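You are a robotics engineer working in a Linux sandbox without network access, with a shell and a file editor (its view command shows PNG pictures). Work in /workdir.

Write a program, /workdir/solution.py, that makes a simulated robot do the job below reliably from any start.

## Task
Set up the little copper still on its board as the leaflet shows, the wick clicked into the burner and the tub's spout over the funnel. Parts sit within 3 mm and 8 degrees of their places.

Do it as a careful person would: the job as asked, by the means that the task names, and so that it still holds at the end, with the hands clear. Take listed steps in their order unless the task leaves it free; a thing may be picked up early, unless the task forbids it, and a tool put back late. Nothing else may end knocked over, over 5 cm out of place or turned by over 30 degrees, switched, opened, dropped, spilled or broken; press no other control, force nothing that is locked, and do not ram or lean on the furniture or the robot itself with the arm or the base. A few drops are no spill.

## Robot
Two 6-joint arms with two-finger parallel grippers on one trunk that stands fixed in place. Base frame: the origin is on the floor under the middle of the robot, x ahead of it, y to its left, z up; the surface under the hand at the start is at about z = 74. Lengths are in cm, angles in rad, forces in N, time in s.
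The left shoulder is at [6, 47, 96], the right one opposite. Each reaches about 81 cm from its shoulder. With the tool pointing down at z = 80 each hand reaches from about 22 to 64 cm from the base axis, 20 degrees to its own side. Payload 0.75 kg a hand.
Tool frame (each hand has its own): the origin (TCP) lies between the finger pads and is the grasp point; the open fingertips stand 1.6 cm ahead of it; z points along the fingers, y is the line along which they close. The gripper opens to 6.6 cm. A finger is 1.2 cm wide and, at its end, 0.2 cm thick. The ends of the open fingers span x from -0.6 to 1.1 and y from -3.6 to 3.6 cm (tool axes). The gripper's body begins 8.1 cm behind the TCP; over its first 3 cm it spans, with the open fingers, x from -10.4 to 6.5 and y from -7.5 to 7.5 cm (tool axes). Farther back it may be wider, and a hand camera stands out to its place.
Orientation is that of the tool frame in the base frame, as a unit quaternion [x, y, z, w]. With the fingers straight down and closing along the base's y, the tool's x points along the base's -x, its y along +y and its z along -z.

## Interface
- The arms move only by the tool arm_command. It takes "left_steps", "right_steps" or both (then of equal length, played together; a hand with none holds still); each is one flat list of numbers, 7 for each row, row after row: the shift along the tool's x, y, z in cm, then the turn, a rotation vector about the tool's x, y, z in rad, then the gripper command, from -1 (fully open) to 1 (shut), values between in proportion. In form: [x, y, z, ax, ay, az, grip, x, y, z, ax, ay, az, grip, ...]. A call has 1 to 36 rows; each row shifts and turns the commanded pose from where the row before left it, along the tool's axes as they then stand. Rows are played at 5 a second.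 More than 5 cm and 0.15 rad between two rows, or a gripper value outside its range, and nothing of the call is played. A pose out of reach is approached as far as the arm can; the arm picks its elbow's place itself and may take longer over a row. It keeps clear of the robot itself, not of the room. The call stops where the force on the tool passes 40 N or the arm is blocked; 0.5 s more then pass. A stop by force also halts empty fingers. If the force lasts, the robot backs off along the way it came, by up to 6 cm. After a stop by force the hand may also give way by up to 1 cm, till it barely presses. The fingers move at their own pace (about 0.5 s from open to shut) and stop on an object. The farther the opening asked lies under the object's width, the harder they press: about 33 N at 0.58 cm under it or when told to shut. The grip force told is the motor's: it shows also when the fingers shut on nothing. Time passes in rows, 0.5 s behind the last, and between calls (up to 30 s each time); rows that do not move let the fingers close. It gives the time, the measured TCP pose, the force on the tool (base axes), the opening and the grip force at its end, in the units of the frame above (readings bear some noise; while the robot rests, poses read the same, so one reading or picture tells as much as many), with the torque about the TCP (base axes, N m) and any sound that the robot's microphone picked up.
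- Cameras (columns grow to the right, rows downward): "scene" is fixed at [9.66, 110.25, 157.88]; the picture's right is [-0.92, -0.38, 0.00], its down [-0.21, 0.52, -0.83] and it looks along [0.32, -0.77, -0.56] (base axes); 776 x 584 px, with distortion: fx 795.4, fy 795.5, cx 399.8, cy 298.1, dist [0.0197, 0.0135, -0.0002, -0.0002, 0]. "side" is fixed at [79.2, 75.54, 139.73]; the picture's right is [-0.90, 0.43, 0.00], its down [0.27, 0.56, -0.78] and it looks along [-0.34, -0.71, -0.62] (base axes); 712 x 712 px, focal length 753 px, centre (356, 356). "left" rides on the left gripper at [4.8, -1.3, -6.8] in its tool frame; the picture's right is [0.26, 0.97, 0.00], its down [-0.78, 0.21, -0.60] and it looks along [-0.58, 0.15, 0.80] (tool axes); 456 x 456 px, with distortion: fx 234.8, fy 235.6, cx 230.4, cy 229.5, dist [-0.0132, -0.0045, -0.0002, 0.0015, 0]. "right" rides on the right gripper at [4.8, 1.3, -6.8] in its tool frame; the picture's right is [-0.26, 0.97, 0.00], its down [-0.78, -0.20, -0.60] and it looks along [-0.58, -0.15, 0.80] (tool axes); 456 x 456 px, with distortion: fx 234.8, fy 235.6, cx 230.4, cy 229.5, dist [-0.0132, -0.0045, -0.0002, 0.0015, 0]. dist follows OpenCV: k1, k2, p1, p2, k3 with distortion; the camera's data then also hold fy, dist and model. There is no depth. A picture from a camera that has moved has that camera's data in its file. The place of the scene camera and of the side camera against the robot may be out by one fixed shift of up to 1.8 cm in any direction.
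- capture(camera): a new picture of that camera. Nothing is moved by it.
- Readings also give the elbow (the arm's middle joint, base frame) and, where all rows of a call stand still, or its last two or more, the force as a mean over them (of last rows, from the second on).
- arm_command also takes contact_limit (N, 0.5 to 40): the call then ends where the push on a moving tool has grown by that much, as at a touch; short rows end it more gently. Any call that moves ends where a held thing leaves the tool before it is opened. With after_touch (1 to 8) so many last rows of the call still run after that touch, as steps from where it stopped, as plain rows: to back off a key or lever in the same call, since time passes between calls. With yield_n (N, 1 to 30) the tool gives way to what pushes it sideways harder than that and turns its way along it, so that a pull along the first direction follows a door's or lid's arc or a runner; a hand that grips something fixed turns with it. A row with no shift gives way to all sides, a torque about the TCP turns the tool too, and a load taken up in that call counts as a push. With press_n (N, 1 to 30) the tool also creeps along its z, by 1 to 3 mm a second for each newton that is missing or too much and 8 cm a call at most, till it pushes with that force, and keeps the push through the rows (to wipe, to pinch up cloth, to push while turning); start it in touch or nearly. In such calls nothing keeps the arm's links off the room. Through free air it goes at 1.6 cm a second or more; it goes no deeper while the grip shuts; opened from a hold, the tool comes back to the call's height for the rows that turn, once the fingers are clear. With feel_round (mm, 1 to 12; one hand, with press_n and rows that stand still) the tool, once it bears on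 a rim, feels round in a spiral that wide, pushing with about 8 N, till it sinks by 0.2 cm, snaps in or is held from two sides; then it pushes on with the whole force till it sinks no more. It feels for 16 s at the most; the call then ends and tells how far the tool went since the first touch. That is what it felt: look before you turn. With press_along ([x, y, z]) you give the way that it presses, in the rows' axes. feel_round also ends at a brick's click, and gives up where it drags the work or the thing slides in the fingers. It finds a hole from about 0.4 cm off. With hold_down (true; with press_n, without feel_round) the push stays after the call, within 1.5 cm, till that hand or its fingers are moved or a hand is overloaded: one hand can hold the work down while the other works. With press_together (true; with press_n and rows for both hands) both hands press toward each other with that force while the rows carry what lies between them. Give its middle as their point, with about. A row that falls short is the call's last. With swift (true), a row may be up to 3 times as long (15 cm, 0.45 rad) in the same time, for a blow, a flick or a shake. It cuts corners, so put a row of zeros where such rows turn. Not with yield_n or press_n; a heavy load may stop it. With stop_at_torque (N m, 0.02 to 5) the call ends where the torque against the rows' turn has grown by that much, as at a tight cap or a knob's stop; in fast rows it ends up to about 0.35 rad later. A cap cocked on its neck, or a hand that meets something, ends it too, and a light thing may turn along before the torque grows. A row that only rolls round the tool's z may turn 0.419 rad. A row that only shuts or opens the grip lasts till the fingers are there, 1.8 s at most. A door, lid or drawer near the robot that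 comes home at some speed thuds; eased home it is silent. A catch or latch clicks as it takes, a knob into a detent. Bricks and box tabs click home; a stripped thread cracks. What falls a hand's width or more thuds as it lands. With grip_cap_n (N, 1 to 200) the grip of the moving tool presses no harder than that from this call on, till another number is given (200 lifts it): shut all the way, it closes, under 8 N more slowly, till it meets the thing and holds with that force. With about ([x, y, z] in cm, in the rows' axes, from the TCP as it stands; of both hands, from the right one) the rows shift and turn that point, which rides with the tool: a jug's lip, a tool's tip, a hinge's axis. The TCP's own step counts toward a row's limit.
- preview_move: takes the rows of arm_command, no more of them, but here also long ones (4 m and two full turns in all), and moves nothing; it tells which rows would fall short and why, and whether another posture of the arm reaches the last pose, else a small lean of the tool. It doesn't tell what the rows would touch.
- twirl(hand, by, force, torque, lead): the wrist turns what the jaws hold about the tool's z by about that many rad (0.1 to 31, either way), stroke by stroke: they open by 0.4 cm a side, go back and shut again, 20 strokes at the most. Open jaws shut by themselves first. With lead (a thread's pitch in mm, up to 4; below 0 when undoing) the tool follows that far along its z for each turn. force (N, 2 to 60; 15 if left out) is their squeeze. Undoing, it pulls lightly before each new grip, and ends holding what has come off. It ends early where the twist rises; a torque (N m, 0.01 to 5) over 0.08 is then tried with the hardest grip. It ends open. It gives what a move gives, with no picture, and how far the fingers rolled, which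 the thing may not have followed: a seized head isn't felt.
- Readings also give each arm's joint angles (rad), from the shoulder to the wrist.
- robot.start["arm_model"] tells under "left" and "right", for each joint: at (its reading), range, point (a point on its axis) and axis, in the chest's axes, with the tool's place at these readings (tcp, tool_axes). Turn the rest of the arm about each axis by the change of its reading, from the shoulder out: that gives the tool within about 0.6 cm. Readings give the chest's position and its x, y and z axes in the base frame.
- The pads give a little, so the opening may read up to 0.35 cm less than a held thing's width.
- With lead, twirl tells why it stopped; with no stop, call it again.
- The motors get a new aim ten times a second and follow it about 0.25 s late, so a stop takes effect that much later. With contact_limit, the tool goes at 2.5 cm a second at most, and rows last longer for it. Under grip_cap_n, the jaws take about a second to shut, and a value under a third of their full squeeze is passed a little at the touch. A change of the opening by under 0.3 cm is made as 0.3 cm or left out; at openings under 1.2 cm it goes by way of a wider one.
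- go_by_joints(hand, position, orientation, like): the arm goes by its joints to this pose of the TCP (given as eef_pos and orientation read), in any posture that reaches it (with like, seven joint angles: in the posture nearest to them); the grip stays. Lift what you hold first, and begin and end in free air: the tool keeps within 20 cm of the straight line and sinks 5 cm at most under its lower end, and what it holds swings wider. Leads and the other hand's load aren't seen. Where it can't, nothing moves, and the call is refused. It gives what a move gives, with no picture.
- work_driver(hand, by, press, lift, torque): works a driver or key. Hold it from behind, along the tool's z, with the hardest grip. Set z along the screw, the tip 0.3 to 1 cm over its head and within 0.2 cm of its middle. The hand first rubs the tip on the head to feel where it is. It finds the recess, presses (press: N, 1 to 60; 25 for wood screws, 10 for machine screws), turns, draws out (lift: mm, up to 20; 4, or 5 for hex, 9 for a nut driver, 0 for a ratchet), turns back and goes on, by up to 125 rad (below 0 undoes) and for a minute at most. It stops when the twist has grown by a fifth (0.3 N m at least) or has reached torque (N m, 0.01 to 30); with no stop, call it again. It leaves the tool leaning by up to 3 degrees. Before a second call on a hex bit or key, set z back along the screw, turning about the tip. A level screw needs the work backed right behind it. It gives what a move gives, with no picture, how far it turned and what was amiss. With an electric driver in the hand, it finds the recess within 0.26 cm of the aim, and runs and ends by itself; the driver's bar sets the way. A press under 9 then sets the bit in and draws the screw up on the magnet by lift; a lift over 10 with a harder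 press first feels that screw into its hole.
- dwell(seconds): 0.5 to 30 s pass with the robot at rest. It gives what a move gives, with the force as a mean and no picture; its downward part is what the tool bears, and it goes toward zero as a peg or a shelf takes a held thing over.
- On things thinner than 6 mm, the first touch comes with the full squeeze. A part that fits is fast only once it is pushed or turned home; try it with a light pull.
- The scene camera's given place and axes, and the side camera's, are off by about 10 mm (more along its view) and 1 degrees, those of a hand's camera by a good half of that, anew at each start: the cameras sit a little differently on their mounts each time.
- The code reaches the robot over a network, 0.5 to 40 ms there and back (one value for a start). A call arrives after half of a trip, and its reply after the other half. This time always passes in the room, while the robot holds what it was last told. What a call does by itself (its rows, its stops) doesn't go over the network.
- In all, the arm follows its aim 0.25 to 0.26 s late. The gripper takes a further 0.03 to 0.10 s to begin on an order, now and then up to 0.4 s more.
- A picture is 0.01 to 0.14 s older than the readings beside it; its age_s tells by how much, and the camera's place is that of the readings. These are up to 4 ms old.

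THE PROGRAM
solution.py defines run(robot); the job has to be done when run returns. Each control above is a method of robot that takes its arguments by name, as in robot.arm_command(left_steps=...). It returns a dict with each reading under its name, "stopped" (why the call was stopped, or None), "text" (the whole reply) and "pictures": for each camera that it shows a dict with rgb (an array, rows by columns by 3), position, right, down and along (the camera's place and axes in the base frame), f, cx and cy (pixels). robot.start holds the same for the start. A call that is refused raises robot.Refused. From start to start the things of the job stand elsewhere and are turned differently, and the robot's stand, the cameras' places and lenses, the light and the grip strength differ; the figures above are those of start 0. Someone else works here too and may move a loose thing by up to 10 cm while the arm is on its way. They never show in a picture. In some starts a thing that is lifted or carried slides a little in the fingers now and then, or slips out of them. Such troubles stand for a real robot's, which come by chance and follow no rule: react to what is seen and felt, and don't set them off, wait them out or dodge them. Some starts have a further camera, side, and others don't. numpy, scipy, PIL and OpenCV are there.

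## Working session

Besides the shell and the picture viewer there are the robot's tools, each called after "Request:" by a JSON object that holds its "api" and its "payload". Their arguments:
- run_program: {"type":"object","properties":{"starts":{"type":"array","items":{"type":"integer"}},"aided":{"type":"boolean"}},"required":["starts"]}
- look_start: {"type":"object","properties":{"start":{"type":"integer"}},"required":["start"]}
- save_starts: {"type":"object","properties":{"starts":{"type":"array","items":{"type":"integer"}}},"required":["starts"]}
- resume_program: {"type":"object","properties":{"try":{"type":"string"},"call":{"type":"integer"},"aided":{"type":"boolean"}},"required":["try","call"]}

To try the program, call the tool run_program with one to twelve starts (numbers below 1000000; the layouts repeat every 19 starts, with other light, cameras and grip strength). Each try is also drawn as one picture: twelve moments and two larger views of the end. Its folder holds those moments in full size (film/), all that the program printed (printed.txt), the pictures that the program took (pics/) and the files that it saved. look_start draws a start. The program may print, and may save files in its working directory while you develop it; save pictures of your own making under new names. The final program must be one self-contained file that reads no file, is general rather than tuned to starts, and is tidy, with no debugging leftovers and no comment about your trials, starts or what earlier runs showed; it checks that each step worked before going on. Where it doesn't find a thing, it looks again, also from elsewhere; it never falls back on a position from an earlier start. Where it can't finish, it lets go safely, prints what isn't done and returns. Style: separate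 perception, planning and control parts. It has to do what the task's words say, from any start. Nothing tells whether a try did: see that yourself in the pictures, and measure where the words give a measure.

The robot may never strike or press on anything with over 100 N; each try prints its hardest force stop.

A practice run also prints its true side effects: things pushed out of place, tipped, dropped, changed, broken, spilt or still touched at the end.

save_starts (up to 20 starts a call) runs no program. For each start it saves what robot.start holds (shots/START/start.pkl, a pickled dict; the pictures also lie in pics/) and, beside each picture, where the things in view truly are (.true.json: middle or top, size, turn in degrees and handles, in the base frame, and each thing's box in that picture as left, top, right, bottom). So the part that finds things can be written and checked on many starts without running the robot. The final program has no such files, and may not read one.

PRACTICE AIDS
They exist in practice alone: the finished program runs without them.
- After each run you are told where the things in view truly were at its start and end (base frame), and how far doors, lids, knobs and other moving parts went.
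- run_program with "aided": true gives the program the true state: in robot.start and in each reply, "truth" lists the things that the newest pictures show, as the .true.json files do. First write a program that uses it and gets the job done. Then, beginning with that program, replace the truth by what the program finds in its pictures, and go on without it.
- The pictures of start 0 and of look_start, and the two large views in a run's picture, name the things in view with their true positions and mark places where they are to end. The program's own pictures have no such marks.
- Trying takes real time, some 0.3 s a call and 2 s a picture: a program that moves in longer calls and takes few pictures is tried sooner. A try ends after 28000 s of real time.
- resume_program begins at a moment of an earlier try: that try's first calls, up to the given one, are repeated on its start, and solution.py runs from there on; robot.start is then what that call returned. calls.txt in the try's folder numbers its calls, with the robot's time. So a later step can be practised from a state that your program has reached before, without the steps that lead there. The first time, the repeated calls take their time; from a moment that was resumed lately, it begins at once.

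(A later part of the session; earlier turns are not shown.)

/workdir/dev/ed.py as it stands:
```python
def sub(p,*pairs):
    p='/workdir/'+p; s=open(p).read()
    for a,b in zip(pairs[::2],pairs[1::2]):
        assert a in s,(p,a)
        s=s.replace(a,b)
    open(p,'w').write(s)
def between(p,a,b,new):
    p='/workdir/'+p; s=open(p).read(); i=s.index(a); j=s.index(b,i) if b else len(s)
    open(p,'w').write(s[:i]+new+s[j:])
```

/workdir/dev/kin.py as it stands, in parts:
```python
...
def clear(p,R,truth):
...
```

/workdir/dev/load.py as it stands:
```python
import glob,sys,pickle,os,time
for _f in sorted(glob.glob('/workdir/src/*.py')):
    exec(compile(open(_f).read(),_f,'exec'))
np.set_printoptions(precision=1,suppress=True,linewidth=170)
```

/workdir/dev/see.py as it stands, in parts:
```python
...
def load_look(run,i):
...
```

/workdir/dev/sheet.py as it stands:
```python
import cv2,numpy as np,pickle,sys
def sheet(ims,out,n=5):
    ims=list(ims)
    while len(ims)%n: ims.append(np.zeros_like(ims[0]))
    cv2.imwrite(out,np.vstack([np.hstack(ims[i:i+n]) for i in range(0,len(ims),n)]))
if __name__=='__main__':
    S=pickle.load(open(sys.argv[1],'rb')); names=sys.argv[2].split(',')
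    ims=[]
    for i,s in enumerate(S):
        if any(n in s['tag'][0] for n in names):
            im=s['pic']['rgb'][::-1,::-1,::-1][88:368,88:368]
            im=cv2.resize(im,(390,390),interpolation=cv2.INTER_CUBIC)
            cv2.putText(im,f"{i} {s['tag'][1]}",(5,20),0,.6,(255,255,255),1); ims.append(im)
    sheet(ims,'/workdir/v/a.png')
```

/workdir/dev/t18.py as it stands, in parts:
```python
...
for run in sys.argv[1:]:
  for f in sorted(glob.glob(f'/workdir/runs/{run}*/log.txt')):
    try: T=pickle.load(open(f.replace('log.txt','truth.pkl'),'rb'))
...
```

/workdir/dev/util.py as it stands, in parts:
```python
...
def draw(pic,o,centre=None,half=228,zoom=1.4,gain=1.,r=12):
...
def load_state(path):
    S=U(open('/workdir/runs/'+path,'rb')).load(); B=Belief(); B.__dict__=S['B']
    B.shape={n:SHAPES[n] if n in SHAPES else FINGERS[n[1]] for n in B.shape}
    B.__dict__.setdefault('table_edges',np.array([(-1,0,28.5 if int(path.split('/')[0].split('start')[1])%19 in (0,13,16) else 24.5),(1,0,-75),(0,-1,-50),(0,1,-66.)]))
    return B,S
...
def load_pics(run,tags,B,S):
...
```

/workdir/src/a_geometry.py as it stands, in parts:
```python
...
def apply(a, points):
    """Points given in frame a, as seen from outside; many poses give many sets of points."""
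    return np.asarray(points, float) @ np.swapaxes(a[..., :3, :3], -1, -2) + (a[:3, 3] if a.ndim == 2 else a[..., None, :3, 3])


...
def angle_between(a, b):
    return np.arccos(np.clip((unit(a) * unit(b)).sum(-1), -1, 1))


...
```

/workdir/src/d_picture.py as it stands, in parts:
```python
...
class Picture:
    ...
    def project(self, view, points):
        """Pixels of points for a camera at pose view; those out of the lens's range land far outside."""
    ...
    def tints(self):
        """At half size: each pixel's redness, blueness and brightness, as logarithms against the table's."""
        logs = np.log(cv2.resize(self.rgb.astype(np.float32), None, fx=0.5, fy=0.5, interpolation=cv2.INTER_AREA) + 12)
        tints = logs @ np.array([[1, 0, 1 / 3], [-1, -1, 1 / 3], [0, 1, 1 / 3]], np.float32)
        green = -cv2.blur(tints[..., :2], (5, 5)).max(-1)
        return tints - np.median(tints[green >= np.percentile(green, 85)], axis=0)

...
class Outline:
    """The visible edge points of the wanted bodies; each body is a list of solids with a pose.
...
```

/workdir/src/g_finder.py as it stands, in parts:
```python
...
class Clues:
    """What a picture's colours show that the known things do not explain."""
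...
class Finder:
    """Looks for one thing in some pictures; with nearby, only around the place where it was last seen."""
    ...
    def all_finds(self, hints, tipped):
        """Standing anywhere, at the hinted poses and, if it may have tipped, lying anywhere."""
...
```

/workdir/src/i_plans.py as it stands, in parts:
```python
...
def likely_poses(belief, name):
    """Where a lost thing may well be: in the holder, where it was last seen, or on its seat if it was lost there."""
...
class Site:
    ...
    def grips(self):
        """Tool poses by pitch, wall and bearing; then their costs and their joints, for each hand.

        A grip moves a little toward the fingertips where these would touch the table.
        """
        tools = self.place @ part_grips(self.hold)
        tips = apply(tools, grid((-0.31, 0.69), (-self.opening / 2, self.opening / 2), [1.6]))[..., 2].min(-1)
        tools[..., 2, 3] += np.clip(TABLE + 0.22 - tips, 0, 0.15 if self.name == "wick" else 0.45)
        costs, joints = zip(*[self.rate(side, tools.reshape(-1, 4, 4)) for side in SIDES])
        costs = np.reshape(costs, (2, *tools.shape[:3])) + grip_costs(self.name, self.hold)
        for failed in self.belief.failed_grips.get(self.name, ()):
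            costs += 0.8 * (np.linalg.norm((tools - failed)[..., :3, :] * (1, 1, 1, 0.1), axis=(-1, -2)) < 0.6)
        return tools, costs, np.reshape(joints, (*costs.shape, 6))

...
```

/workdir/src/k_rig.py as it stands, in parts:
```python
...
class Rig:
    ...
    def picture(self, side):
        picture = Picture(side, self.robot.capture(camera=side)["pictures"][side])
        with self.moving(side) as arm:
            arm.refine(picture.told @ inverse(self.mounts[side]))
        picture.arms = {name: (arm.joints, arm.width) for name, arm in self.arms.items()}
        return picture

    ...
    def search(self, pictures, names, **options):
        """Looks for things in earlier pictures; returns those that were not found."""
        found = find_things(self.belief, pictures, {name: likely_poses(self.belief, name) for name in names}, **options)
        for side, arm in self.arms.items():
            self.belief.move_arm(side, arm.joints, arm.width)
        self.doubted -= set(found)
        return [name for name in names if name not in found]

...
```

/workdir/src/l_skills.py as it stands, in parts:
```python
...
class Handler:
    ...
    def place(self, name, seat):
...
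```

View /workdir/v/a.png

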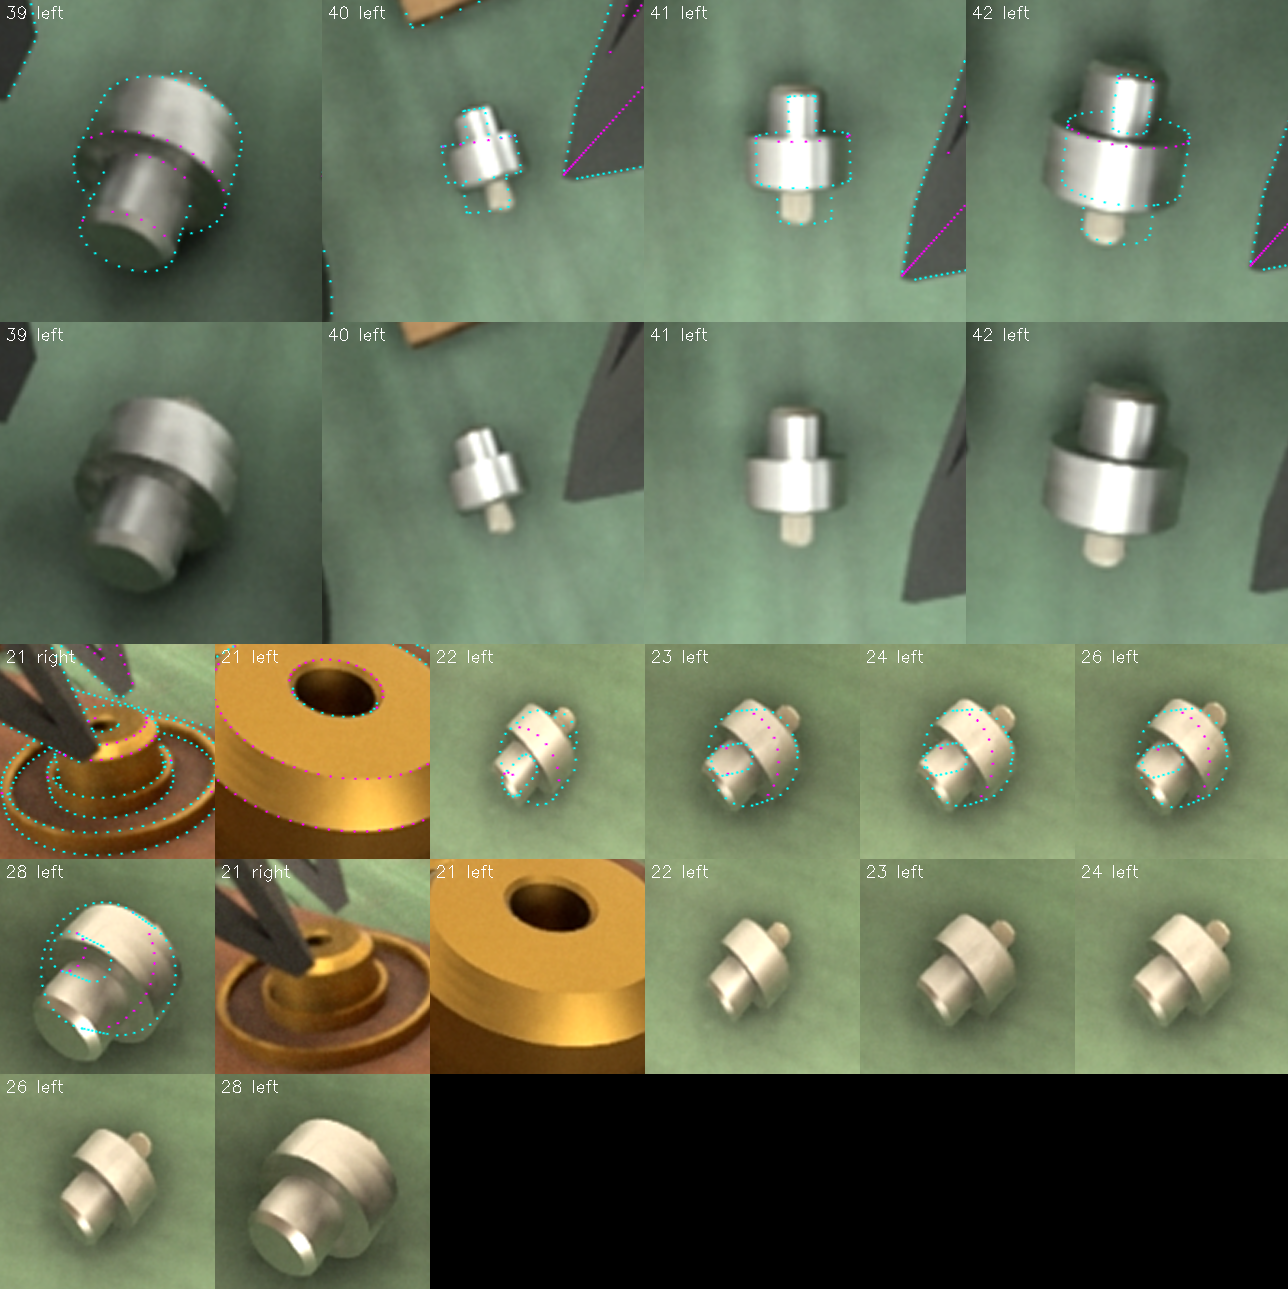

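```bash
cd /workdir && cat src/d_picture.py && sed -n 36,41p src/c_parts.py && cat dev/t11.py && ls runs/050_start127 runs/050_start127/pics | head -30; du -sh runs; ls runs | wc -l; df -h /workdir | tail -1
```

```text
# =====================================================================================
# Perception: pictures, and where a model's edges lie in them
# =====================================================================================

EDGE_COLOURS = np.array([[0.33, 0.33, 0.33], [0.75, -0.75, 0.0], [0.3, 0.3, -0.6]], np.float32)


class Picture:
    def __init__(self, side, data):
        self.side = side
        self.arms = {}
        self.rgb = np.asarray(data["rgb"])
        self.size = np.array(self.rgb.shape[1::-1])
        self.focal = np.array([data["f"], data.get("fy", data["f"])])
        self.centre = np.array([data["cx"], data["cy"]])
        self.dist = np.array(data.get("dist", np.zeros(5)), float)
        u, _, v = np.linalg.svd(np.c_[data["right"], data["down"], data["along"]])
        self.told = pose(data["position"], u @ v)
        self.contrast = cv2.GaussianBlur(self.rgb.astype(np.float32) @ EDGE_COLOURS.T, (0, 0), 0.5)

    def project(self, view, points):
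        """Pixels of points for a camera at pose view; those out of the lens's range land far outside."""
        local = (np.asarray(points) - view[:3, 3]) @ view[:3, :3]
        x, y = np.moveaxis(local[..., :2] / np.maximum(local[..., 2:], 1e-3), -1, 0)
        r2 = x * x + y * y
        k1, k2, p1, p2, k3 = self.dist
        gain = 1 + r2 * (k1 + r2 * (k2 + r2 * k3))
        bent = np.stack([x * gain + 2 * p1 * x * y + p2 * (r2 + 2 * x * x),
                         y * gain + 2 * p2 * x * y + p1 * (r2 + 2 * y * y)], -1)
        return np.where(((r2 < 3) & (local[..., 2] > 0.5))[..., None], bent * self.focal + self.centre, -1e4)

    def rays(self, view, pixels):
        matrix = np.array([[self.focal[0], 0, self.centre[0]], [0, self.focal[1], self.centre[1]], [0, 0, 1]])
        flat = cv2.undistortPoints(np.asarray(pixels, float).reshape(-1, 1, 2), matrix, self.dist).reshape(-1, 2)
        return unit(np.c_[flat, np.ones(len(flat))]) @ view[:3, :3].T

    def holds(self, pixels, border=3):
        return ((pixels > border) & (pixels < self.size - 1 - border)).all(-1)

    def edge_strength(self, pixels, normals, offsets):
        """The colour's slope across each edge point, at these offsets along its normal."""
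        spots = pixels[:, None] + offsets[:, None] * normals[:, None]
        along = normals[:, None, ::-1] * [1, -1]
        slope = 0
        for side in (-1.3, 0, 1.3):
            for sign in (-1, 1):
                at = (spots + side * along + sign * 0.6 * normals[:, None]).astype(np.float32)
                slope = slope + sign * cv2.remap(self.contrast, at, None, cv2.INTER_CUBIC,
                                                 borderMode=cv2.BORDER_REPLICATE)
        return np.linalg.norm(slope, axis=-1) / 3.6

    @cached_property
    def tints(self):
        """At half size: each pixel's redness, blueness and brightness, as logarithms against the table's."""
        logs = np.log(cv2.resize(self.rgb.astype(np.float32), None, fx=0.5, fy=0.5, interpolation=cv2.INTER_AREA) + 12)
        tints = logs @ np.array([[1, 0, 1 / 3], [-1, -1, 1 / 3], [0, 1, 1 / 3]], np.float32)
        green = -cv2.blur(tints[..., :2], (5, 5)).max(-1)
        return tints - np.median(tints[green >= np.percentile(green, 85)], axis=0)

    @cached_property
    def paints(self):
        """At half size: the log-likelihood of each paint at each pixel."""
        result = {}
        for paint, clusters in PAINTS.items():
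            density = sum((1 + (((self.tints - row[:3]) / row[3:]) ** 2).sum(-1) / 8) ** -5.5 / np.prod(row[3:])
                          for row in np.array(clusters, np.float32))
            result[paint] = np.log(density / len(clusters) + 0.02)
        return result

    @cached_property
    def table_top(self):
        """At half size: the convex hull of the table's colour."""
        green = cv2.erode((self.paints["table"] > 5).astype(np.uint8), np.ones((5, 5)))
        return cv2.fillConvexPoly(green, cv2.convexHull(cv2.findNonZero(green)), 1) > 0 if green.any() else green > 0

    @cached_property
    def edge_maps(self):
        """For eight directions of the normal: how clearly an edge runs through each pixel, from 0 to 1."""
        slopes = np.stack([cv2.Sobel(self.contrast, -1, *order) for order in ((1, 0), (0, 1))], -1) / 8
        normals = rot_z(np.arange(8) * np.pi / 8)[:, :2, 0].T.astype(np.float32)
        across = np.sqrt(((slopes @ normals) ** 2).sum(2))
        clear = np.maximum(across - np.roll(across, 4, axis=-1), 0)
        return clear / (clear + 5)

    def edge_nearness(self, pixels, normals, radius):
        """For sets of edge points: how clear an edge with the same normal lies within about radius pixels."""
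        size = 2 * int(radius) + 1
        maps = cv2.GaussianBlur(cv2.dilate(self.edge_maps, np.ones((size, size))), (0, 0), 0.3 + radius / 2)
        x, y = np.moveaxis(np.clip(pixels + 0.5, 0, self.size - 1).astype(int), -1, 0)
        return np.where(self.holds(pixels, 0), maps[y, x, np.round(heading(normals) * 8 / np.pi).astype(int) % 8], 0.3)


class Outline:
    """The visible edge points of the wanted bodies; each body is a list of solids with a pose.

    moves tells how each point's pixel follows seven numbers for each wanted body: its shift, its turn,
    and by how many pixels it looks fatter than it is. rates is the part of that along the point's normal.
    """

    def __init__(self, picture, view, bodies, wanted, step=4.0):
        self.picture = picture
        eye, focal = view[:3, 3], picture.focal[0]
        solids = [(solid, place @ solid.place) for shape, place in bodies.values() for solid in shape]
        found = []
        for index, name in enumerate(wanted):
            shape, body_place = bodies[name]
            for number, solid in enumerate(shape):
                place = body_place @ solid.place
                offset = apply(place, solid.middle) - eye
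                distance = np.linalg.norm(offset)
                if offset @ view[:3, 2] < 0.55 * distance - solid.reach:
                    continue
                for points, tangents, outward, contour in solid.edges(apply(inverse(place), eye), step * distance / focal):
                    found.append(np.c_[apply(place, points), tangents @ place[:3, :3].T, outward @ place[:3, :3].T,
                                       contour, np.full((len(points), 2), (index, number))])
        table = np.vstack(found + [np.zeros((0, 12))])
        table = table[picture.holds(picture.project(view, table[:, :3]))]
        sight = table[:, :3] + 0.03 * table[:, 6:9] - eye
        table = table[cast(solids, eye, unit(sight))[0] > np.linalg.norm(sight, axis=1) - 0.12]
        points = table[:, :3]
        pixels = picture.project(view, points)
        slopes = np.stack([picture.project(view, points + 0.01 * axis) - pixels for axis in np.eye(3)], -1) / 0.01
        normals = unit(np.einsum("nij,nj->ni", slopes, table[:, 3:6]))[:, ::-1] * [1, -1]
        normals *= np.where(np.einsum("ni,nij,nj->n", normals, slopes, table[:, 6:9]) < 0, -1, 1)[:, None]
        contour = table[:, 9] > 0
        keep = ~self._crowded(pixels, normals, contour, step)
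        self.pixels, self.normals, self.contour = pixels[keep], normals[keep], contour[keep]
        self.body, self.solid = table[keep, 10].astype(int), table[keep, 11].astype(int)
        levers = points[keep] - np.array([bodies[name][1][:3, 3] for name in wanted])[self.body]
        slopes = np.concatenate([slopes[keep], np.cross(levers[:, None], slopes[keep]),
                                 (self.normals * self.contour[:, None])[..., None]], -1)
        owner = self.body[:, None] == np.arange(len(wanted))
        self.moves = (slopes[:, :, None] * owner[:, None, :, None]).reshape(len(slopes), 2, 7 * len(wanted))
        self.rates = np.einsum("ni,nik->nk", self.normals, self.moves)

    @staticmethod
    def _crowded(pixels, normals, contour, step):
        """Creases that run so close beside another edge that the picture blurs the two into one."""
        crowded = np.zeros(len(pixels), bool)
        if len(pixels):
            a, b = cKDTree(pixels).query_pairs(step, output_type="ndarray").T
            gap = np.abs(((pixels[a] - pixels[b]) * normals[a]).sum(1))
            close = (np.abs((normals[a] * normals[b]).sum(1)) > 0.9) & (gap > 0.5) & (gap < 2.5)
            crowded[a[close]] = crowded[b[close]] = True
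        return crowded & ~contour

    def candidates(self, reach, count=4):
        """For each point: the offsets of the strongest picture edges along its normal, and their worth."""
        if not len(self.pixels):
            return np.zeros((0, count)), np.zeros((0, count))
        offsets = np.arange(-reach - 0.5, reach + 0.6, 0.5)
        strength = self.picture.edge_strength(self.pixels, self.normals, offsets)
        left, middle, right = strength[:, :-2], strength[:, 1:-1], strength[:, 2:]
        peak = np.where((middle > left) & (middle >= right), middle, 0)
        where = offsets[1:-1] + 0.25 * (left - right) / np.minimum(left + right - 2 * middle, -1e-6) * (peak > 0)
        best = np.argsort(-peak, axis=1)[:, :count]
        peak, where = np.take_along_axis(peak, best, 1), np.take_along_axis(where, best, 1)
        worth = peak ** 2 / (peak ** 2 + 4.0 ** 2) * np.sqrt(peak / (peak[:, :1] + 1e-6))
        return where, worth * np.where(self.contour, 1.0, 0.6)[:, None]


def soft_match(where, worth, moved, blur):
    """Each point's likely edge offset, and its weight, once the points have moved by so many pixels."""
    likely = worth * np.exp(-0.5 * ((where - moved[:, None]) / blur) ** 2)
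    total = likely.sum(1)
    return (likely * where).sum(1) / (total + 1e-9), total / (total + 0.25)
    "burner": [Lathe([(0, 0), (2.32, 0), (2.32, 2.16), (1.92, 2.57), (0.75, 2.57), (0.68, 2.46), (0.68, 1.47), (0, 1.47)],
                     "brass")],
    "wick": [Lathe([(0, 0), (0.58, 0), (0.58, 0.83), (1, 0.83), (1, 1.76), (0, 1.76)], "steel"),
             Lathe([(0, 1.76), (0.29, 1.76), (0.29, 2.6), (0, 2.6)], "steel")],
    "trivet": [ring(4.02, 4.42, 0, 1.16, "iron"), ring(4.02, 4.42, 5.0, 6.09, "iron")]
    + [block((4.09, -0.78, 1.16), (4.33, 0.78, 5.0), "iron", pose(rotation=rot_z(turn * DEG)))
exec(open('/workdir/dev/util.py').read())
run=sys.argv[1]; B,S=load_state(run+'/'+sys.argv[2]); name=sys.argv[3]
pics=load_pics(run,survey_tags(run),B,S)
B.forget(name) if name in B.shape else None
f=Finder(B,pics,name)
t=time.time()
fs=sorted(f.all_finds([],False),key=lambda x:-x.mark)
for x in fs[:8]: print('%.2f'%x.mark,x.place[:3,3],int(angle_between(x.place[:3,2],UP)/DEG),x.spread==f.LOOSE)
print(time.time()-t)
runs/050_start127:
calls.txt
film
film.png
log.txt
looks
pics
printed.txt
sends.pkl
solution.py
state_130.pkl
state_194.pkl
state_202.pkl
state_219.pkl
state_220.pkl
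state_24.pkl
state_266.pkl
state_314.pkl
state_333.pkl
state_384.pkl
state_425.pkl
state_489.pkl
state_548.pkl
state_593.pkl
state_640.pkl
state_687.pkl
state_752.pkl
state_810.pkl
state_856.pkl
state_914.pkl
16G	runs
124
/dev/vda        252G   18G   64G  22% /
```

```bash
cd /workdir && cat dev/util.py | cut -c1-220; sed -n 20,34p runs/050_start127/calls.txt | cut -c1-100; grep -l "found \['wick'\] 2" runs/*/log.txt | wc -l; grep -c "found \['wick'\] [12]" runs/*/log.txt | grep -v ":0" | tr '\n' ' ' | sed 's#runs/##g; s#/log.txt##g'; grep -n "def likely_poses" -A14 src/*.py; grep -n '"steel"' src/c_parts.py | tail -3; sed -n '/^PAINTS/,/^}/p' src/c_parts.py | grep -A2 "steel\|table"
```

```text
exec(open('/workdir/dev/load.py').read())
sys.path.insert(0,'/workdir/dev')
np.set_printoptions(precision=2,suppress=True,linewidth=200)
from sheet import sheet
SHORT={'plug':'wick'}
def truth_poses(T):
    out={}
    for t in T:
        n=t['name'].split()[-1]; n=SHORT.get(n,n)
        if n not in SHAPES: continue
        c=np.array(t['centre']); R=rot_z(t['yaw']*DEG); p=np.r_[c[:2],t['foot_top_z'][0]]
        if n=='tub': p=p-2.1*R[:,0]
        if n=='leaflet': p=p-9.65*R[:,1]; p[2]=74
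        if n=='wick' and t['tilt']: R=R@rot_y(-t['tilt']*DEG); p=c-1.3*R[:,2]
        out[n]=pose(p,R)
    return out
def draw(pic,o,centre=None,half=228,zoom=1.4,gain=1.,r=12):
    im=cv2.convertScaleAbs(pic.rgb[...,::-1].copy(),alpha=gain)
    if centre is None: centre=pic.size/2
    M=np.array([[-zoom,0,zoom*(half+centre[0])],[0,-zoom,zoom*(half+centre[1])]],float)
    im=cv2.warpAffine(im,M,(int(2*half*zoom),)*2,flags=cv2.INTER_CUBIC)
    if o is not None:
      for p,c in zip(o.pixels,o.contour):
        q=M[:,:2]@p+M[:,2]
        if (q>-5).all() and (q<2*half*zoom+5).all(): cv2.circle(im,tuple((q*16).astype(int).tolist()),r,(255,255,0) if c else (255,0,255),-1,cv2.LINE_AA,4)
    return im
def overlay(B,pic,names=None,**k):
    bodies={n:b for n,b in B.bodies().items() if n!=(pic.side,'palm')}
    return draw(pic,Outline(pic,B.pose((pic.side,'camera')),bodies,names or list(B.shape)),**k)
def jr(r,h): return np.array(r[h+'_joint angles'])[[0,1,3,4,5,6]]
def load_survey(path):
    D=pickle.load(open(path,'rb')); st=D['start']; B=Belief(); M={}
    for h in SIDES:
        M[h]=inverse(Linkage.nominal(h).tool(jr(st,h)))@Picture(h,st['pictures'][h]).told; B.add_arm(h,jr(st,h),M[h]); B.move_arm(h,jr(st,h),6.6)
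    for s in D['shots']:
        h=s['side']; s['P']=Picture(h,s['pic']); s['joints'][h]=Linkage.nominal(h).solve(s['P'].told@inverse(M[h]))
    def at(s):
        for h in SIDES: B.move_arm(h,s['joints'][h],s['width'][h])
    for s in D['shots'][1:]+D['shots'][:1]:
        at(s); h=s['side']; f=Fit(B,s['P'],[(h,1),(h,-1)])
        if min(f.scores.values())>.85: f.commit()
    T={}
    for s in [st]+D['shots']: T.update(truth_poses(s['truth']))
    return D,B,at,T
def prep(k):
    D,B,at,T=load_survey(f'/workdir/runs/016_start{k}/survey.pkl'); pics=[]
    for s in D['shots']: s['P'].arms={h:(s['joints'][h],s['width'][h]) for h in SIDES}; pics.append(s['P'])
    return B,pics,T
import json
class U(pickle.Unpickler):
    def find_class(s,m,n): return globals()[n] if n in globals() and not m.startswith(('numpy','scipy')) else super().find_class(m,n)
def load_state(path):
    S=U(open('/workdir/runs/'+path,'rb')).load(); B=Belief(); B.__dict__=S['B']
    B.shape={n:SHAPES[n] if n in SHAPES else FINGERS[n[1]] for n in B.shape}
    B.__dict__.setdefault('table_edges',np.array([(-1,0,28.5 if int(path.split('/')[0].split('start')[1])%19 in (0,13,16) else 24.5),(1,0,-75),(0,-1,-50),(0,1,-66.)]))
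    return B,S
def load_pic(run,tag,B,S,width=6.6,other=None):
    d=json.load(open(f'/workdir/runs/{run}/pics/{tag}.json')); d['rgb']=cv2.imread(f'/workdir/runs/{run}/pics/{tag}.png')[...,::-1].copy()
    h=tag.split('_')[1]; p=Picture(h,d); o=other_side(h)
    p.arms={h:(Linkage.nominal(h).solve(p.told@inverse(S['mounts'][h])),width),o:(B.joints[o] if other is None else other,6.6)}
    return p
def load_pics(run,tags,B,S):
    pics=[]
    for t in tags:
        best=None
        for w in (1.,3.5,6.6):
            o=other_side(t.split('_')[1]); L=Linkage.nominal(o)
            p=load_pic(run,t,B,S,w,L.solve(pose((30,-40*L.sign,103),tool_axes(0,.1)))); b=B.branch(); b.recall(p)
            sc=sum(Fit(b,p,[(p.side,1),(p.side,-1)]).scores.values())
            if best is None or sc>best[0]: best=(sc,p)
        pics.append(best[1])
    return pics
def survey_tags(run): return sorted(f[:-4] for f in os.listdir(f'/workdir/runs/{run}/pics') if f.endswith('.png') and not f.startswith('000'))[:10]
20 29.8 s capture
21 31.9 s arm_command
22 31.9 s capture
23 33.7 s arm_command
24 33.7 s capture
25 65.5 s arm_command
26 68.4 s arm_command
27 68.5 s capture
28 69.4 s arm_command
29 73.0 s arm_command
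30 73.0 s capture
31 82.0 s arm_command
32 84.8 s arm_command
33 84.8 s capture
34 89.5 s arm_command
50
025_start0:1 025_start1:2 025_start4:1 028_start0:2 028_start12:2 028_start17:2 028_start7:2 029_start12:2 029_start17:2 029_start2:2 029_start7:3 031_start12:2 031_start17:2 031_start2:2 031_start7:2 032_start10:2 032_start11:2 032_start16:2 032_start3:2 033_start11:1 033_start17:1 033_start2:1 033_start7:1 037_start0:2 037_start11:2 037_start16:3 037_start4:2 040_start1:2 040_start5:3 040_start6:2 040_start8:7 042_start222:2 042_start223:2 042_start224:1 042_start227:2 043_start13:2 043_start15:2 043_start2:2 043_start9:2 044_start236:3 044_start239:2 044_start243:3 044_start244:2 045_start247:2 045_start250:2 045_start259:2 045_start263:2 050_start112:10 050_start127:4 050_start137:3 050_start300:2 050_start301:4 050_start302:2 050_start303:3 050_start305:2 src/i_plans.py:40:def likely_poses(belief, name):
src/i_plans.py-41-    """Where a lost thing may well be: in the holder, where it was last seen, or on its seat if it was lost there."""
src/i_plans.py-42-    poses = [belief.pose("holder") @ IN_HOLDER[name]] if name in IN_HOLDER else []
src/i_plans.py-43-    if name in belief.shape:
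src/i_plans.py-44-        poses.append(belief.pose(name))
src/i_plans.py-45-        if name in SEATS and np.linalg.norm(seat_error(belief, name, SEATS[name])[:2]) < 2:
src/i_plans.py-46-            poses.append(seat_pose(belief, SEATS[name]))
src/i_plans.py-47-    return poses
src/i_plans.py-48-
src/i_plans.py-49-
src/i_plans.py-50-def foreseen(belief, name):
src/i_plans.py-51-    """The belief as it will be when this part's turn has come."""
src/i_plans.py-52-    belief = belief.branch()
src/i_plans.py-53-    for earlier, seat in takewhile(lambda item: item[0] != name, SEATS.items()):
src/i_plans.py-54-        belief.add_thing(earlier, seat_pose(belief, seat))
47:                     (0.61, 3.06), (0, 3.06)], "steel")],
54:                      (1.67, 3.05), (1.67, 2.05), (0, 1.02)], "steel")],
70:                           (1.76, 3.38), (0, 3.38)], "steel"),
    "table": [(0.01, 0.0, -0.03, 0.03, 0.02, 0.12), (0.04, 0.01, -0.2, 0.04, 0.03, 0.25)],
    "brass": [(0.49, -0.58, -0.7, 0.12, 0.15, 0.3), (0.39, -0.42, 0.06, 0.04, 0.08, 0.23)],
    "copper": [(0.55, -0.2, -0.11, 0.11, 0.09, 0.41), (0.71, -0.28, -0.19, 0.05, 0.05, 0.21),
--
    "steel": [(0.18, 0.13, 0.3, 0.04, 0.04, 0.25)],
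    "white": [(0.18, 0.16, 0.75, 0.04, 0.04, 0.17)],
    "paper": [(0.31, 0.06, 0.2, 0.09, 0.05, 0.32), (0.17, 0.16, 0.77, 0.03, 0.04, 0.17)],
```

```bash
cd /workdir && ls runs/050_start127/pics | head -30 | tr '\n' ' '; cat > dev/wk0.py <<'E'
# collects the close looks at the wick of past runs
exec(open('/workdir/dev/see.py').read().split("if __name__")[0])
import re,glob
LAY={}
cases=[]
for run in sorted(os.listdir('/workdir/runs')):
    f=f'/workdir/runs/{run}/log.txt'
    if run<'028' or not os.path.exists(f): continue
    L=open(f).read().split('\n'); state=None; c0=None; k=0
    for i,l in enumerate(L):
        m=re.match(r' *[\d.]+ c(\d+) +(.*)',l)
        if not m: continue
        c,t=int(m[1]),m[2]
        if t.startswith('STATE'): state=c
        if t.startswith('find_again wick'): c0=c
        if t.startswith("found ['wick'] 2") and c0 is not None and state is not None:
            tags=[x[:-4] for x in sorted(os.listdir(f'/workdir/runs/{run}/pics')) if x.endswith('.png') and c0<int(x.split('_')[0])<=c]
            T=None
            for l2 in L[i:]:
                m2=re.search(r' L(\d+) \w+ wick=',l2)
                if m2:
                    try: T=load_look(run,int(m2[1]))[4].get('wick')
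                    except Exception as e: pass
                    break
            k+=1
            if len(tags)==2 and T is not None and k<=3: cases.append((run,state,tags,T,t[:90]))
            c0=None
print(len(cases)); pickle.dump(cases,open('/workdir/dev/wk.pkl','wb'))
E
python dev/wk0.py; python - <<'E'
import pickle
C=pickle.load(open('/workdir/dev/wk.pkl','rb')); print([(c[0],c[1]) for c in C])
E
```

```text
000_left.json 000_left.png 000_right.json 000_right.png 000_scene.json 000_scene.png 000_side.json 000_side.png 006_left.json 006_left.png 008_left.json 008_left.png 010_left.json 010_left.png 013_left.json 013_left.png 015_left.json 015_left.png 019_right.json 019_right.png 022_right.json 022_right.png 024_right.json 024_right.png 027_right.json 027_right.png 029_right.json 029_right.png 033_left.json 033_left.png 46
[('029_start12', 24), ('029_start17', 24), ('029_start2', 24), ('029_start7', 24), ('031_start12', 24), ('031_start17', 24), ('031_start2', 24), ('031_start7', 24), ('032_start10', 24), ('032_start11', 24), ('032_start16', 24), ('037_start0', 24), ('037_start11', 24), ('037_start16', 24), ('037_start16', 124), ('037_start4', 24), ('040_start1', 24), ('040_start6', 24), ('040_start8', 24), ('040_start8', 81), ('042_start222', 24), ('042_start227', 24), ('043_start13', 24), ('043_start2', 24), ('043_start9', 24), ('044_start236', 24), ('044_start236', 122), ('044_start239', 24), ('044_start243', 24), ('044_start243', 83), ('045_start247', 24), ('045_start250', 24), ('045_start259', 24), ('045_start263', 24), ('050_start112', 24), ('050_start112', 116), ('050_start112', 129), ('050_start127', 24), ('050_start127', 220), ('050_start137', 24), ('050_start300', 24), ('050_start301', 24), ('050_start301', 166), ('050_start302', 24), ('050_start303',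 24), ('050_start305', 24)]
```

```bash
cd /workdir && python - <<'E'
exec(open('dev/ed.py').read())
s=open('dev/wk0.py').read()
s=s.replace("tags=[x[:-4] for x in sorted(os.listdir(f'/workdir/runs/{run}/pics')) if x.endswith('.png') and c0<int(x.split('_')[0])<=c]",
"""P=sorted([x[:-4] for x in os.listdir(f'/workdir/runs/{run}/pics') if x.endswith('.png') and not x.startswith('000')],key=lambda x:int(x.split('_')[0]))
            caps=[int(x.split()[0]) for x in open(f'/workdir/runs/{run}/calls.txt') if 'capture' in x]
            tags=[p for p,n in zip(P,caps) if c0<n<=c] if len(P)==len(caps) else []""")
s=s.replace("k<=3","k<=4")
open('dev/wk0.py','w').write(s)
E
python dev/wk0.py
cat > dev/wk1.py <<'E'
# the finder on the close looks at the wick: best marks of right, reversed/tilted and far poses
exec(open('/workdir/dev/util.py').read())
cv2.setNumThreads(1)
C=pickle.load(open('/workdir/dev/wk.pkl','rb')); part=int(sys.argv[1]); out=[]
for ci,(run,state,tags,T,t) in list(enumerate(C))[part::2]:
    try:
        B,S=load_state(f'{run}/state_{state}.pkl'); B.__dict__.setdefault('failed_grips',{}); pics=load_pics(run,tags,B,S)
        f=Finder(B,pics,'wick',True); fs=f.all_finds(likely_poses(B,'wick'),True)
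    except Exception as e: print(ci,run,'ERR',repr(e)[:80]); continue
    mid=apply(T,np.array([0,0,1.3])); best={'ok':0,'rev':0,'tilt':0,'far':0}
    for x in fs:
        d=np.linalg.norm(apply(x.place,np.array([0,0,1.3]))-mid); a=angle_between(x.place[:3,2],T[:3,2])/DEG
        k='far' if d>3 else 'ok' if a<18 else 'rev' if a>120 else 'tilt'; best[k]=max(best[k],x.mark)
    print(ci,run,state,' '.join('%s%.0f'%(k,100*v) for k,v in best.items()),'margin %.0f'%(100*(best['ok']-max(best['rev'],best['tilt'],best['far']))),flush=True)
E
(python dev/wk1.py 0 > /tmp/a0 & python dev/wk1.py 1 > /tmp/a1; wait); cat /tmp/a0 /tmp/a1 | sort -n | awk '{printf "%s | ", $0; if (NR%2==0) print ""}'
```

```text
60
0 029_start12 24 ok81 rev61 tilt63 far0 margin 18 | 1 029_start17 24 ok89 rev60 tilt74 far0 margin 15 | 
2 029_start2 24 ok98 rev0 tilt73 far0 margin 25 | 3 029_start7 24 ok92 rev0 tilt70 far0 margin 22 | 
4 029_start7 84 ok0 rev0 tilt95 far15 margin -95 | 5 031_start12 24 ok84 rev63 tilt58 far0 margin 21 | 
6 031_start17 24 ok91 rev70 tilt76 far0 margin 14 | 7 031_start2 24 ok98 rev68 tilt75 far0 margin 23 | 
8 031_start7 24 ok88 rev72 tilt70 far0 margin 15 | 9 032_start10 24 ok75 rev0 tilt67 far0 margin 9 | 
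10 032_start11 24 ok89 rev0 tilt61 far58 margin 28 | 11 032_start16 24 ok89 rev77 tilt70 far41 margin 11 | 
12 032_start3 24 ok103 rev83 tilt76 far50 margin 20 | 13 037_start0 24 ok83 rev0 tilt64 far0 margin 19 | 
14 037_start11 24 ok91 rev0 tilt62 far57 margin 28 | 15 037_start16 24 ok90 rev81 tilt73 far38 margin 9 | 
16 037_start16 124 ok0 rev0 tilt84 far74 margin -84 | 17 037_start4 24 ok93 rev69 tilt65 far0 margin 24 | 
18 040_start1 24 ok80 rev84 tilt72 far0 margin -4 | 19 040_start5 24 ok81 rev0 tilt52 far0 margin 29 | 
20 040_start5 113 ok0 rev79 tilt88 far26 margin -88 | 21 040_start6 24 ok97 rev0 tilt69 far0 margin 28 | 
22 040_start8 24 ok0 rev0 tilt0 far38 margin -38 | 23 040_start8 72 ok0 rev0 tilt0 far35 margin -35 | 
24 040_start8 81 ok0 rev0 tilt0 far37 margin -37 | 25 040_start8 89 ok0 rev0 tilt0 far33 margin -33 | 
26 042_start222 24 ok88 rev64 tilt73 far0 margin 15 | 27 042_start223 24 ok91 rev75 tilt70 far37 margin 16 | 
28 042_start227 24 ok91 rev63 tilt62 far0 margin 28 | 29 043_start13 24 ok77 rev78 tilt70 far0 margin -1 | 
30 043_start15 24 ok85 rev72 tilt76 far0 margin 9 | 31 043_start2 24 ok94 rev71 tilt75 far0 margin 19 | 
32 043_start9 24 ok86 rev60 tilt66 far0 margin 21 | 33 044_start236 24 ok72 rev76 tilt54 far0 margin -4 | 
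34 044_start236 122 ok0 rev0 tilt90 far81 margin -90 | 35 044_start239 24 ok88 rev0 tilt59 far0 margin 29 | 
36 044_start243 24 ok75 rev65 tilt63 far0 margin 10 | 37 044_start243 83 ok81 rev0 tilt65 far29 margin 16 | 
38 044_start244 24 ok80 rev54 tilt62 far0 margin 18 | 39 045_start247 24 ok69 rev0 tilt66 far0 margin 3 | 
40 045_start250 24 ok100 rev77 tilt81 far45 margin 19 | 41 045_start259 24 ok68 rev75 tilt65 far0 margin -7 | 
42 045_start263 24 ok88 rev73 tilt69 far41 margin 15 | 43 050_start112 24 ok97 rev72 tilt68 far0 margin 26 | 
44 050_start112 116 ok0 rev69 tilt87 far0 margin -87 | 45 050_start112 129 ok0 rev73 tilt84 far0 margin -84 | 
46 050_start112 141 ok0 rev69 tilt84 far0 margin -84 | 47 050_start127 24 ok84 rev80 tilt77 far0 margin 4 | 
48 050_start127 202 ok81 rev81 tilt65 far0 margin -1 | 49 050_start127 220 ok82 rev49 tilt57 far0 margin 25 | 
50 050_start137 24 ok85 rev54 tilt69 far0 margin 16 | 51 050_start137 109 ok0 rev78 tilt84 far74 margin -84 | 
52 050_start300 24 ok87 rev72 tilt59 far41 margin 16 | 53 050_start301 24 ok79 rev86 tilt69 far0 margin -7 | 
54 050_start301 119 ok86 rev73 tilt67 far0 margin 13 | 55 050_start301 166 ok0 rev79 tilt84 far77 margin -84 | 
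56 050_start302 24 ok93 rev69 tilt72 far37 margin 21 | 57 050_start303 24 ok83 rev0 tilt70 far0 margin 13 | 
58 050_start303 79 ok0 rev0 tilt85 far21 margin -85 | 59 050_start305 24 ok85 rev72 tilt69 far0 margin 13 | 
```

```bash
cd /workdir && cat > dev/wk2.py <<'E'
# caches the finder's checks of the wick for trying out region measures
exec(open('/workdir/dev/util.py').read())
cv2.setNumThreads(1)
C=pickle.load(open('/workdir/dev/wk.pkl','rb')); part=int(sys.argv[1]); out=[]
REC=[]; _sp=Clues.spill
def sp(s,place): v=_sp(s,place); REC.append((s.index,place,v)); return v
Clues.spill=sp; _ch=Finder.check
def ch(s,*a):
    REC.clear(); f=_ch(s,*a); f.rec=list(REC); return f
Finder.check=ch
for ci,(run,state,tags,T,t) in list(enumerate(C))[part::2]:
    if '040_start8' in run: continue
    B,S=load_state(f'{run}/state_{state}.pkl'); B.__dict__.setdefault('failed_grips',{}); pics=load_pics(run,tags,B,S)
    f=Finder(B,pics,'wick',True)
    for i,c in enumerate(f.clues): c.index=i
    fs=sorted(f.all_finds(likely_poses(B,'wick'),True),key=lambda x:-x.mark)[:25]
    out.append((ci,run,state,T,[(c.picture.side,dict(rgb=c.picture.rgb,f=c.picture.focal[0],fy=c.picture.focal[1],cx=c.picture.centre[0],cy=c.picture.centre[1],dist=c.picture.dist,position=c.picture.told[:3,3],right=c.picture.told[:3,0],down=c.picture.told[:3,1],along=c.picture.told[:3,2]),c.view,c.depth,c.main) for c in f.clues],[(x.mark,x.place,x.rec) for x in fs]))
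pickle.dump(out,open(f'/workdir/dev/wk2_{part}.pkl','wb'))
E
(python dev/wk2.py 0 & python dev/wk2.py 1; wait); cat > dev/wk3.py <<'E'
exec(open('/workdir/dev/util.py').read())
D=sorted(sum([pickle.load(open(f'/workdir/dev/wk2_{k}.pkl','rb')) for k in (0,1)],[]),key=lambda d:d[0]); ims=[]
for ci,run,state,T,P,fs in D:
    if ci not in map(int,sys.argv[1:]): continue
    for i,place,v in fs[0][2]:
        side,d,view,depth,main=P[i]; p=Picture(side,d); c=p.project(view,apply(place,np.array([0,0,1.3])))
        o=Outline(p,view,{None:(SHAPES['wick'],place)},[None]); im=draw(p,o,c,32,160/64,1.3,8); cv2.putText(im,str(ci),(3,14),0,.5,(255,255,255),1); ims.append(im)
        fg=np.clip(p.tints[...,:2]@np.array([.18,.13])/(.18**2+.13**2),0,1)
        q=Picture(side,dict(d,rgb=np.repeat(cv2.resize((fg*255).astype(np.uint8),None,fx=2,fy=2,interpolation=cv2.INTER_NEAREST)[...,None],3,2))); ims.append(draw(q,None,c,32,160/64))
sheet(ims,'/workdir/v/a.png',8)
E
python dev/wk3.py 4 16 18 29 33 39 41 44 47 48 53 58
```

```text
(no output)
```

View /workdir/v/a.png

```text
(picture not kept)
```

```bash
cd /workdir && grep -n "^def \|^class " src/i_plans.py | tr '\n' ' ' && sed -n '/^def plan_view/,/^def watch_wishes/p' src/i_plans.py
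```

```text
12:def seat_pose(belief, seat): 23:def misplacement(name, goal, place): 30:def seat_error(belief, name, seat): 34:def sits_on(belief, name, seat): 40:def likely_poses(belief, name): 50:def foreseen(belief, name): 58:def pull_to_plan(belief, name): 64:class Site: 128:class Column: 150:def seat_site(belief, name, seat, hold=None): 155:def part_grips(hold): 165:def grip_costs(name, hold): 177:def best_transfer(start, goal): 187:def plan_press(belief): 197:def drop_columns(belief, name, hold, seat): 212:def plan_drop(belief, name, hold, seat): 216:def watch_wishes(belief, column, seat): 222:def plan_watched_drop(belief, name, hold, seat): 233:def free_spots(beliefs, name, sides): 248:def with_room(beliefs, name, seats): 258:def table_seats(beliefs, name, spots, attitude): 265:def standing_seats(beliefs, name, spots): 273:def lying_seats(beliefs, name, spots): 279:def plan_refuge(belief, name, hold, blind=False): 290:class Move: 297:def present_site(belief, name): 305:def best_stop(start, goals, seats, then, to_beat, suits=lambda site: True): 321:def plan_stopover(belief, then, name, to_beat, suits=lambda site: True): 335:def first_stop(start, seats): 344:def plan_righting(belief, name): 361:def plan_unblocking(belief, name, others): 376:def plan_detour(belief, then, name, cost): 384:def plan_clearing(belief, names): 399:def plan_move(belief, todo): 414:def plan_view(belief, side, target, subjects, busy=(), across=None, distance=20.0): 448:class Survey: def plan_view(belief, side, target, subjects, busy=(), across=None, distance=20.0):
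    """The cost and the joints of a free, slanting view of a point, best at a right angle to across.

    busy lists the postures of the other arm that must stay free; in the last one it may hide the point.
    """
    dice, linkage, mount = np.random.default_rng(0), belief.linkage(side), belief.value[side, "camera"][:3, 3]
    bearing, pitch, aside, stretch = dice.uniform((-np.pi, -0.1, 0.15, 0.8), (np.pi, 0.9, 0.55, 1.7), (6000, 4)).T
    axes = tool_axes(bearing, pitch)
    sights = np.einsum("nij,nj->ni", axes, unit(np.c_[-np.sin(aside), np.full(6000, -mount[1] / 9), np.cos(aside)]))
    eyes = target - distance * stretch[:, None] * sights
    joints = linkage.solve(pose(eyes - axes @ mount, axes))
    room = linkage.room(joints)
    costs = (6 * (stretch - 0.9) ** 2 + ((np.arcsin(-sights[:, 2]) - 0.55) / 0.3) ** 2 + 8 * np.maximum(0.3 - room, 0)
             + 0.15 * (joints[:, 3] ** 2 + joints[:, 5] ** 2) + 0.5 * effort(joints, belief.joints[side]))
    if across is not None:
        costs += 4 * np.cos(heading(sights) - heading(across)) ** 2
    costs[(room < 0.06) | (eyes[:, 2] < CRUISE + 3)] = np.inf
    space, seen = Space(belief, side, busy), belief.branch()
    if len(busy):
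        seen.joints[other_side(side)] = busy[-1]
    solids = seen.solids(skip=[name for name in seen.bodies() if name in subjects or name[0] == side])
    points = target + grid(*[(-1.5, 0, 1.5)] * 2, (0, 1))
    best, chosen = np.inf, None
    for batch in np.argsort(costs)[:min(480, np.isfinite(costs).sum()) // 24 * 24].reshape(-1, 24):
        if costs[batch[0]] > best:
            break
        for index in batch[space.clearance(joints[batch], OPEN, floor=CRUISE - 1.5) > 0.8]:
            if costs[index] < best:
                offsets = points - eyes[index]
                hidden = cast(solids, eyes[index], unit(offsets))[0] < np.linalg.norm(offsets, axis=1) - 2.5
                best, chosen = min((best, chosen), (costs[index] + 10 * hidden.mean(), index), key=lambda pair: pair[0])
    return best, None if chosen is None else joints[chosen]


class Survey:
    """Chooses views from above, each of which shows as much as it can of what has not been seen well."""

    SPOTS = grid(np.arange(26.0, 72, 2.5), np.arange(-47.0, 64, 2.5), [TABLE + 1.5])

    def __init__(self, seed=0):
        self.seen, self.dice = np.zeros(len(self.SPOTS)), np.random.default_rng(seed)

    def sight(self, belief, side):
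        """How well the hand's camera sees each spot, from 0 to 1."""
        view = belief.pose((side, "camera"))
        local, rays = apply(inverse(view), self.SPOTS), self.SPOTS - view[:3, 3]
        ranges = np.linalg.norm(rays, axis=1)
        plain = (np.abs(local[:, :2]) < 0.9 * local[:, 2:]).all(1) & (ranges < 60)
        plain[plain] = cast(belief.solids(skip=[(side, "palm")]), view[:3, 3], unit(rays[plain]))[0] > ranges[plain]
        wide = cv2.blur(plain.reshape(len(np.unique(self.SPOTS[:, 0])), -1).astype(float), (3, 3)).ravel()
        return wide ** 3 * np.minimum(40 / ranges, 1) ** 2

    def note(self, belief, side):
        self.seen += self.sight(belief, side)

    def next_view(self, belief, side):
        """The joints and the opening for the next picture, or None."""
        x, y, z, bearing, pitch = self.dice.uniform((32, 4, 100, -0.8, -0.3), (52, 56, 108, 0.8, 0.45), (150, 5)).T
        space, trial = Space(belief, side, [belief.joints[other_side(side)]]), belief.branch()
        postures = space.linkage.solve(pose(np.c_[x, -space.linkage.sign * y, z], tool_axes(bearing, pitch)))
        postures = postures[(space.linkage.room(postures) > 0.05) & (space.clearance(postures, OPEN) > 1.5)][:60]

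        def worth(view):
            trial.move_arm(side, *view)
            return self.sight(trial, side) @ np.exp(-1.5 * self.seen) * (1 - 0.1 * effort(view[0], belief.joints[side]))

        return max(zip(postures, self.dice.choice([1.0, 3.5, OPEN], len(postures))), key=worth, default=None)
```

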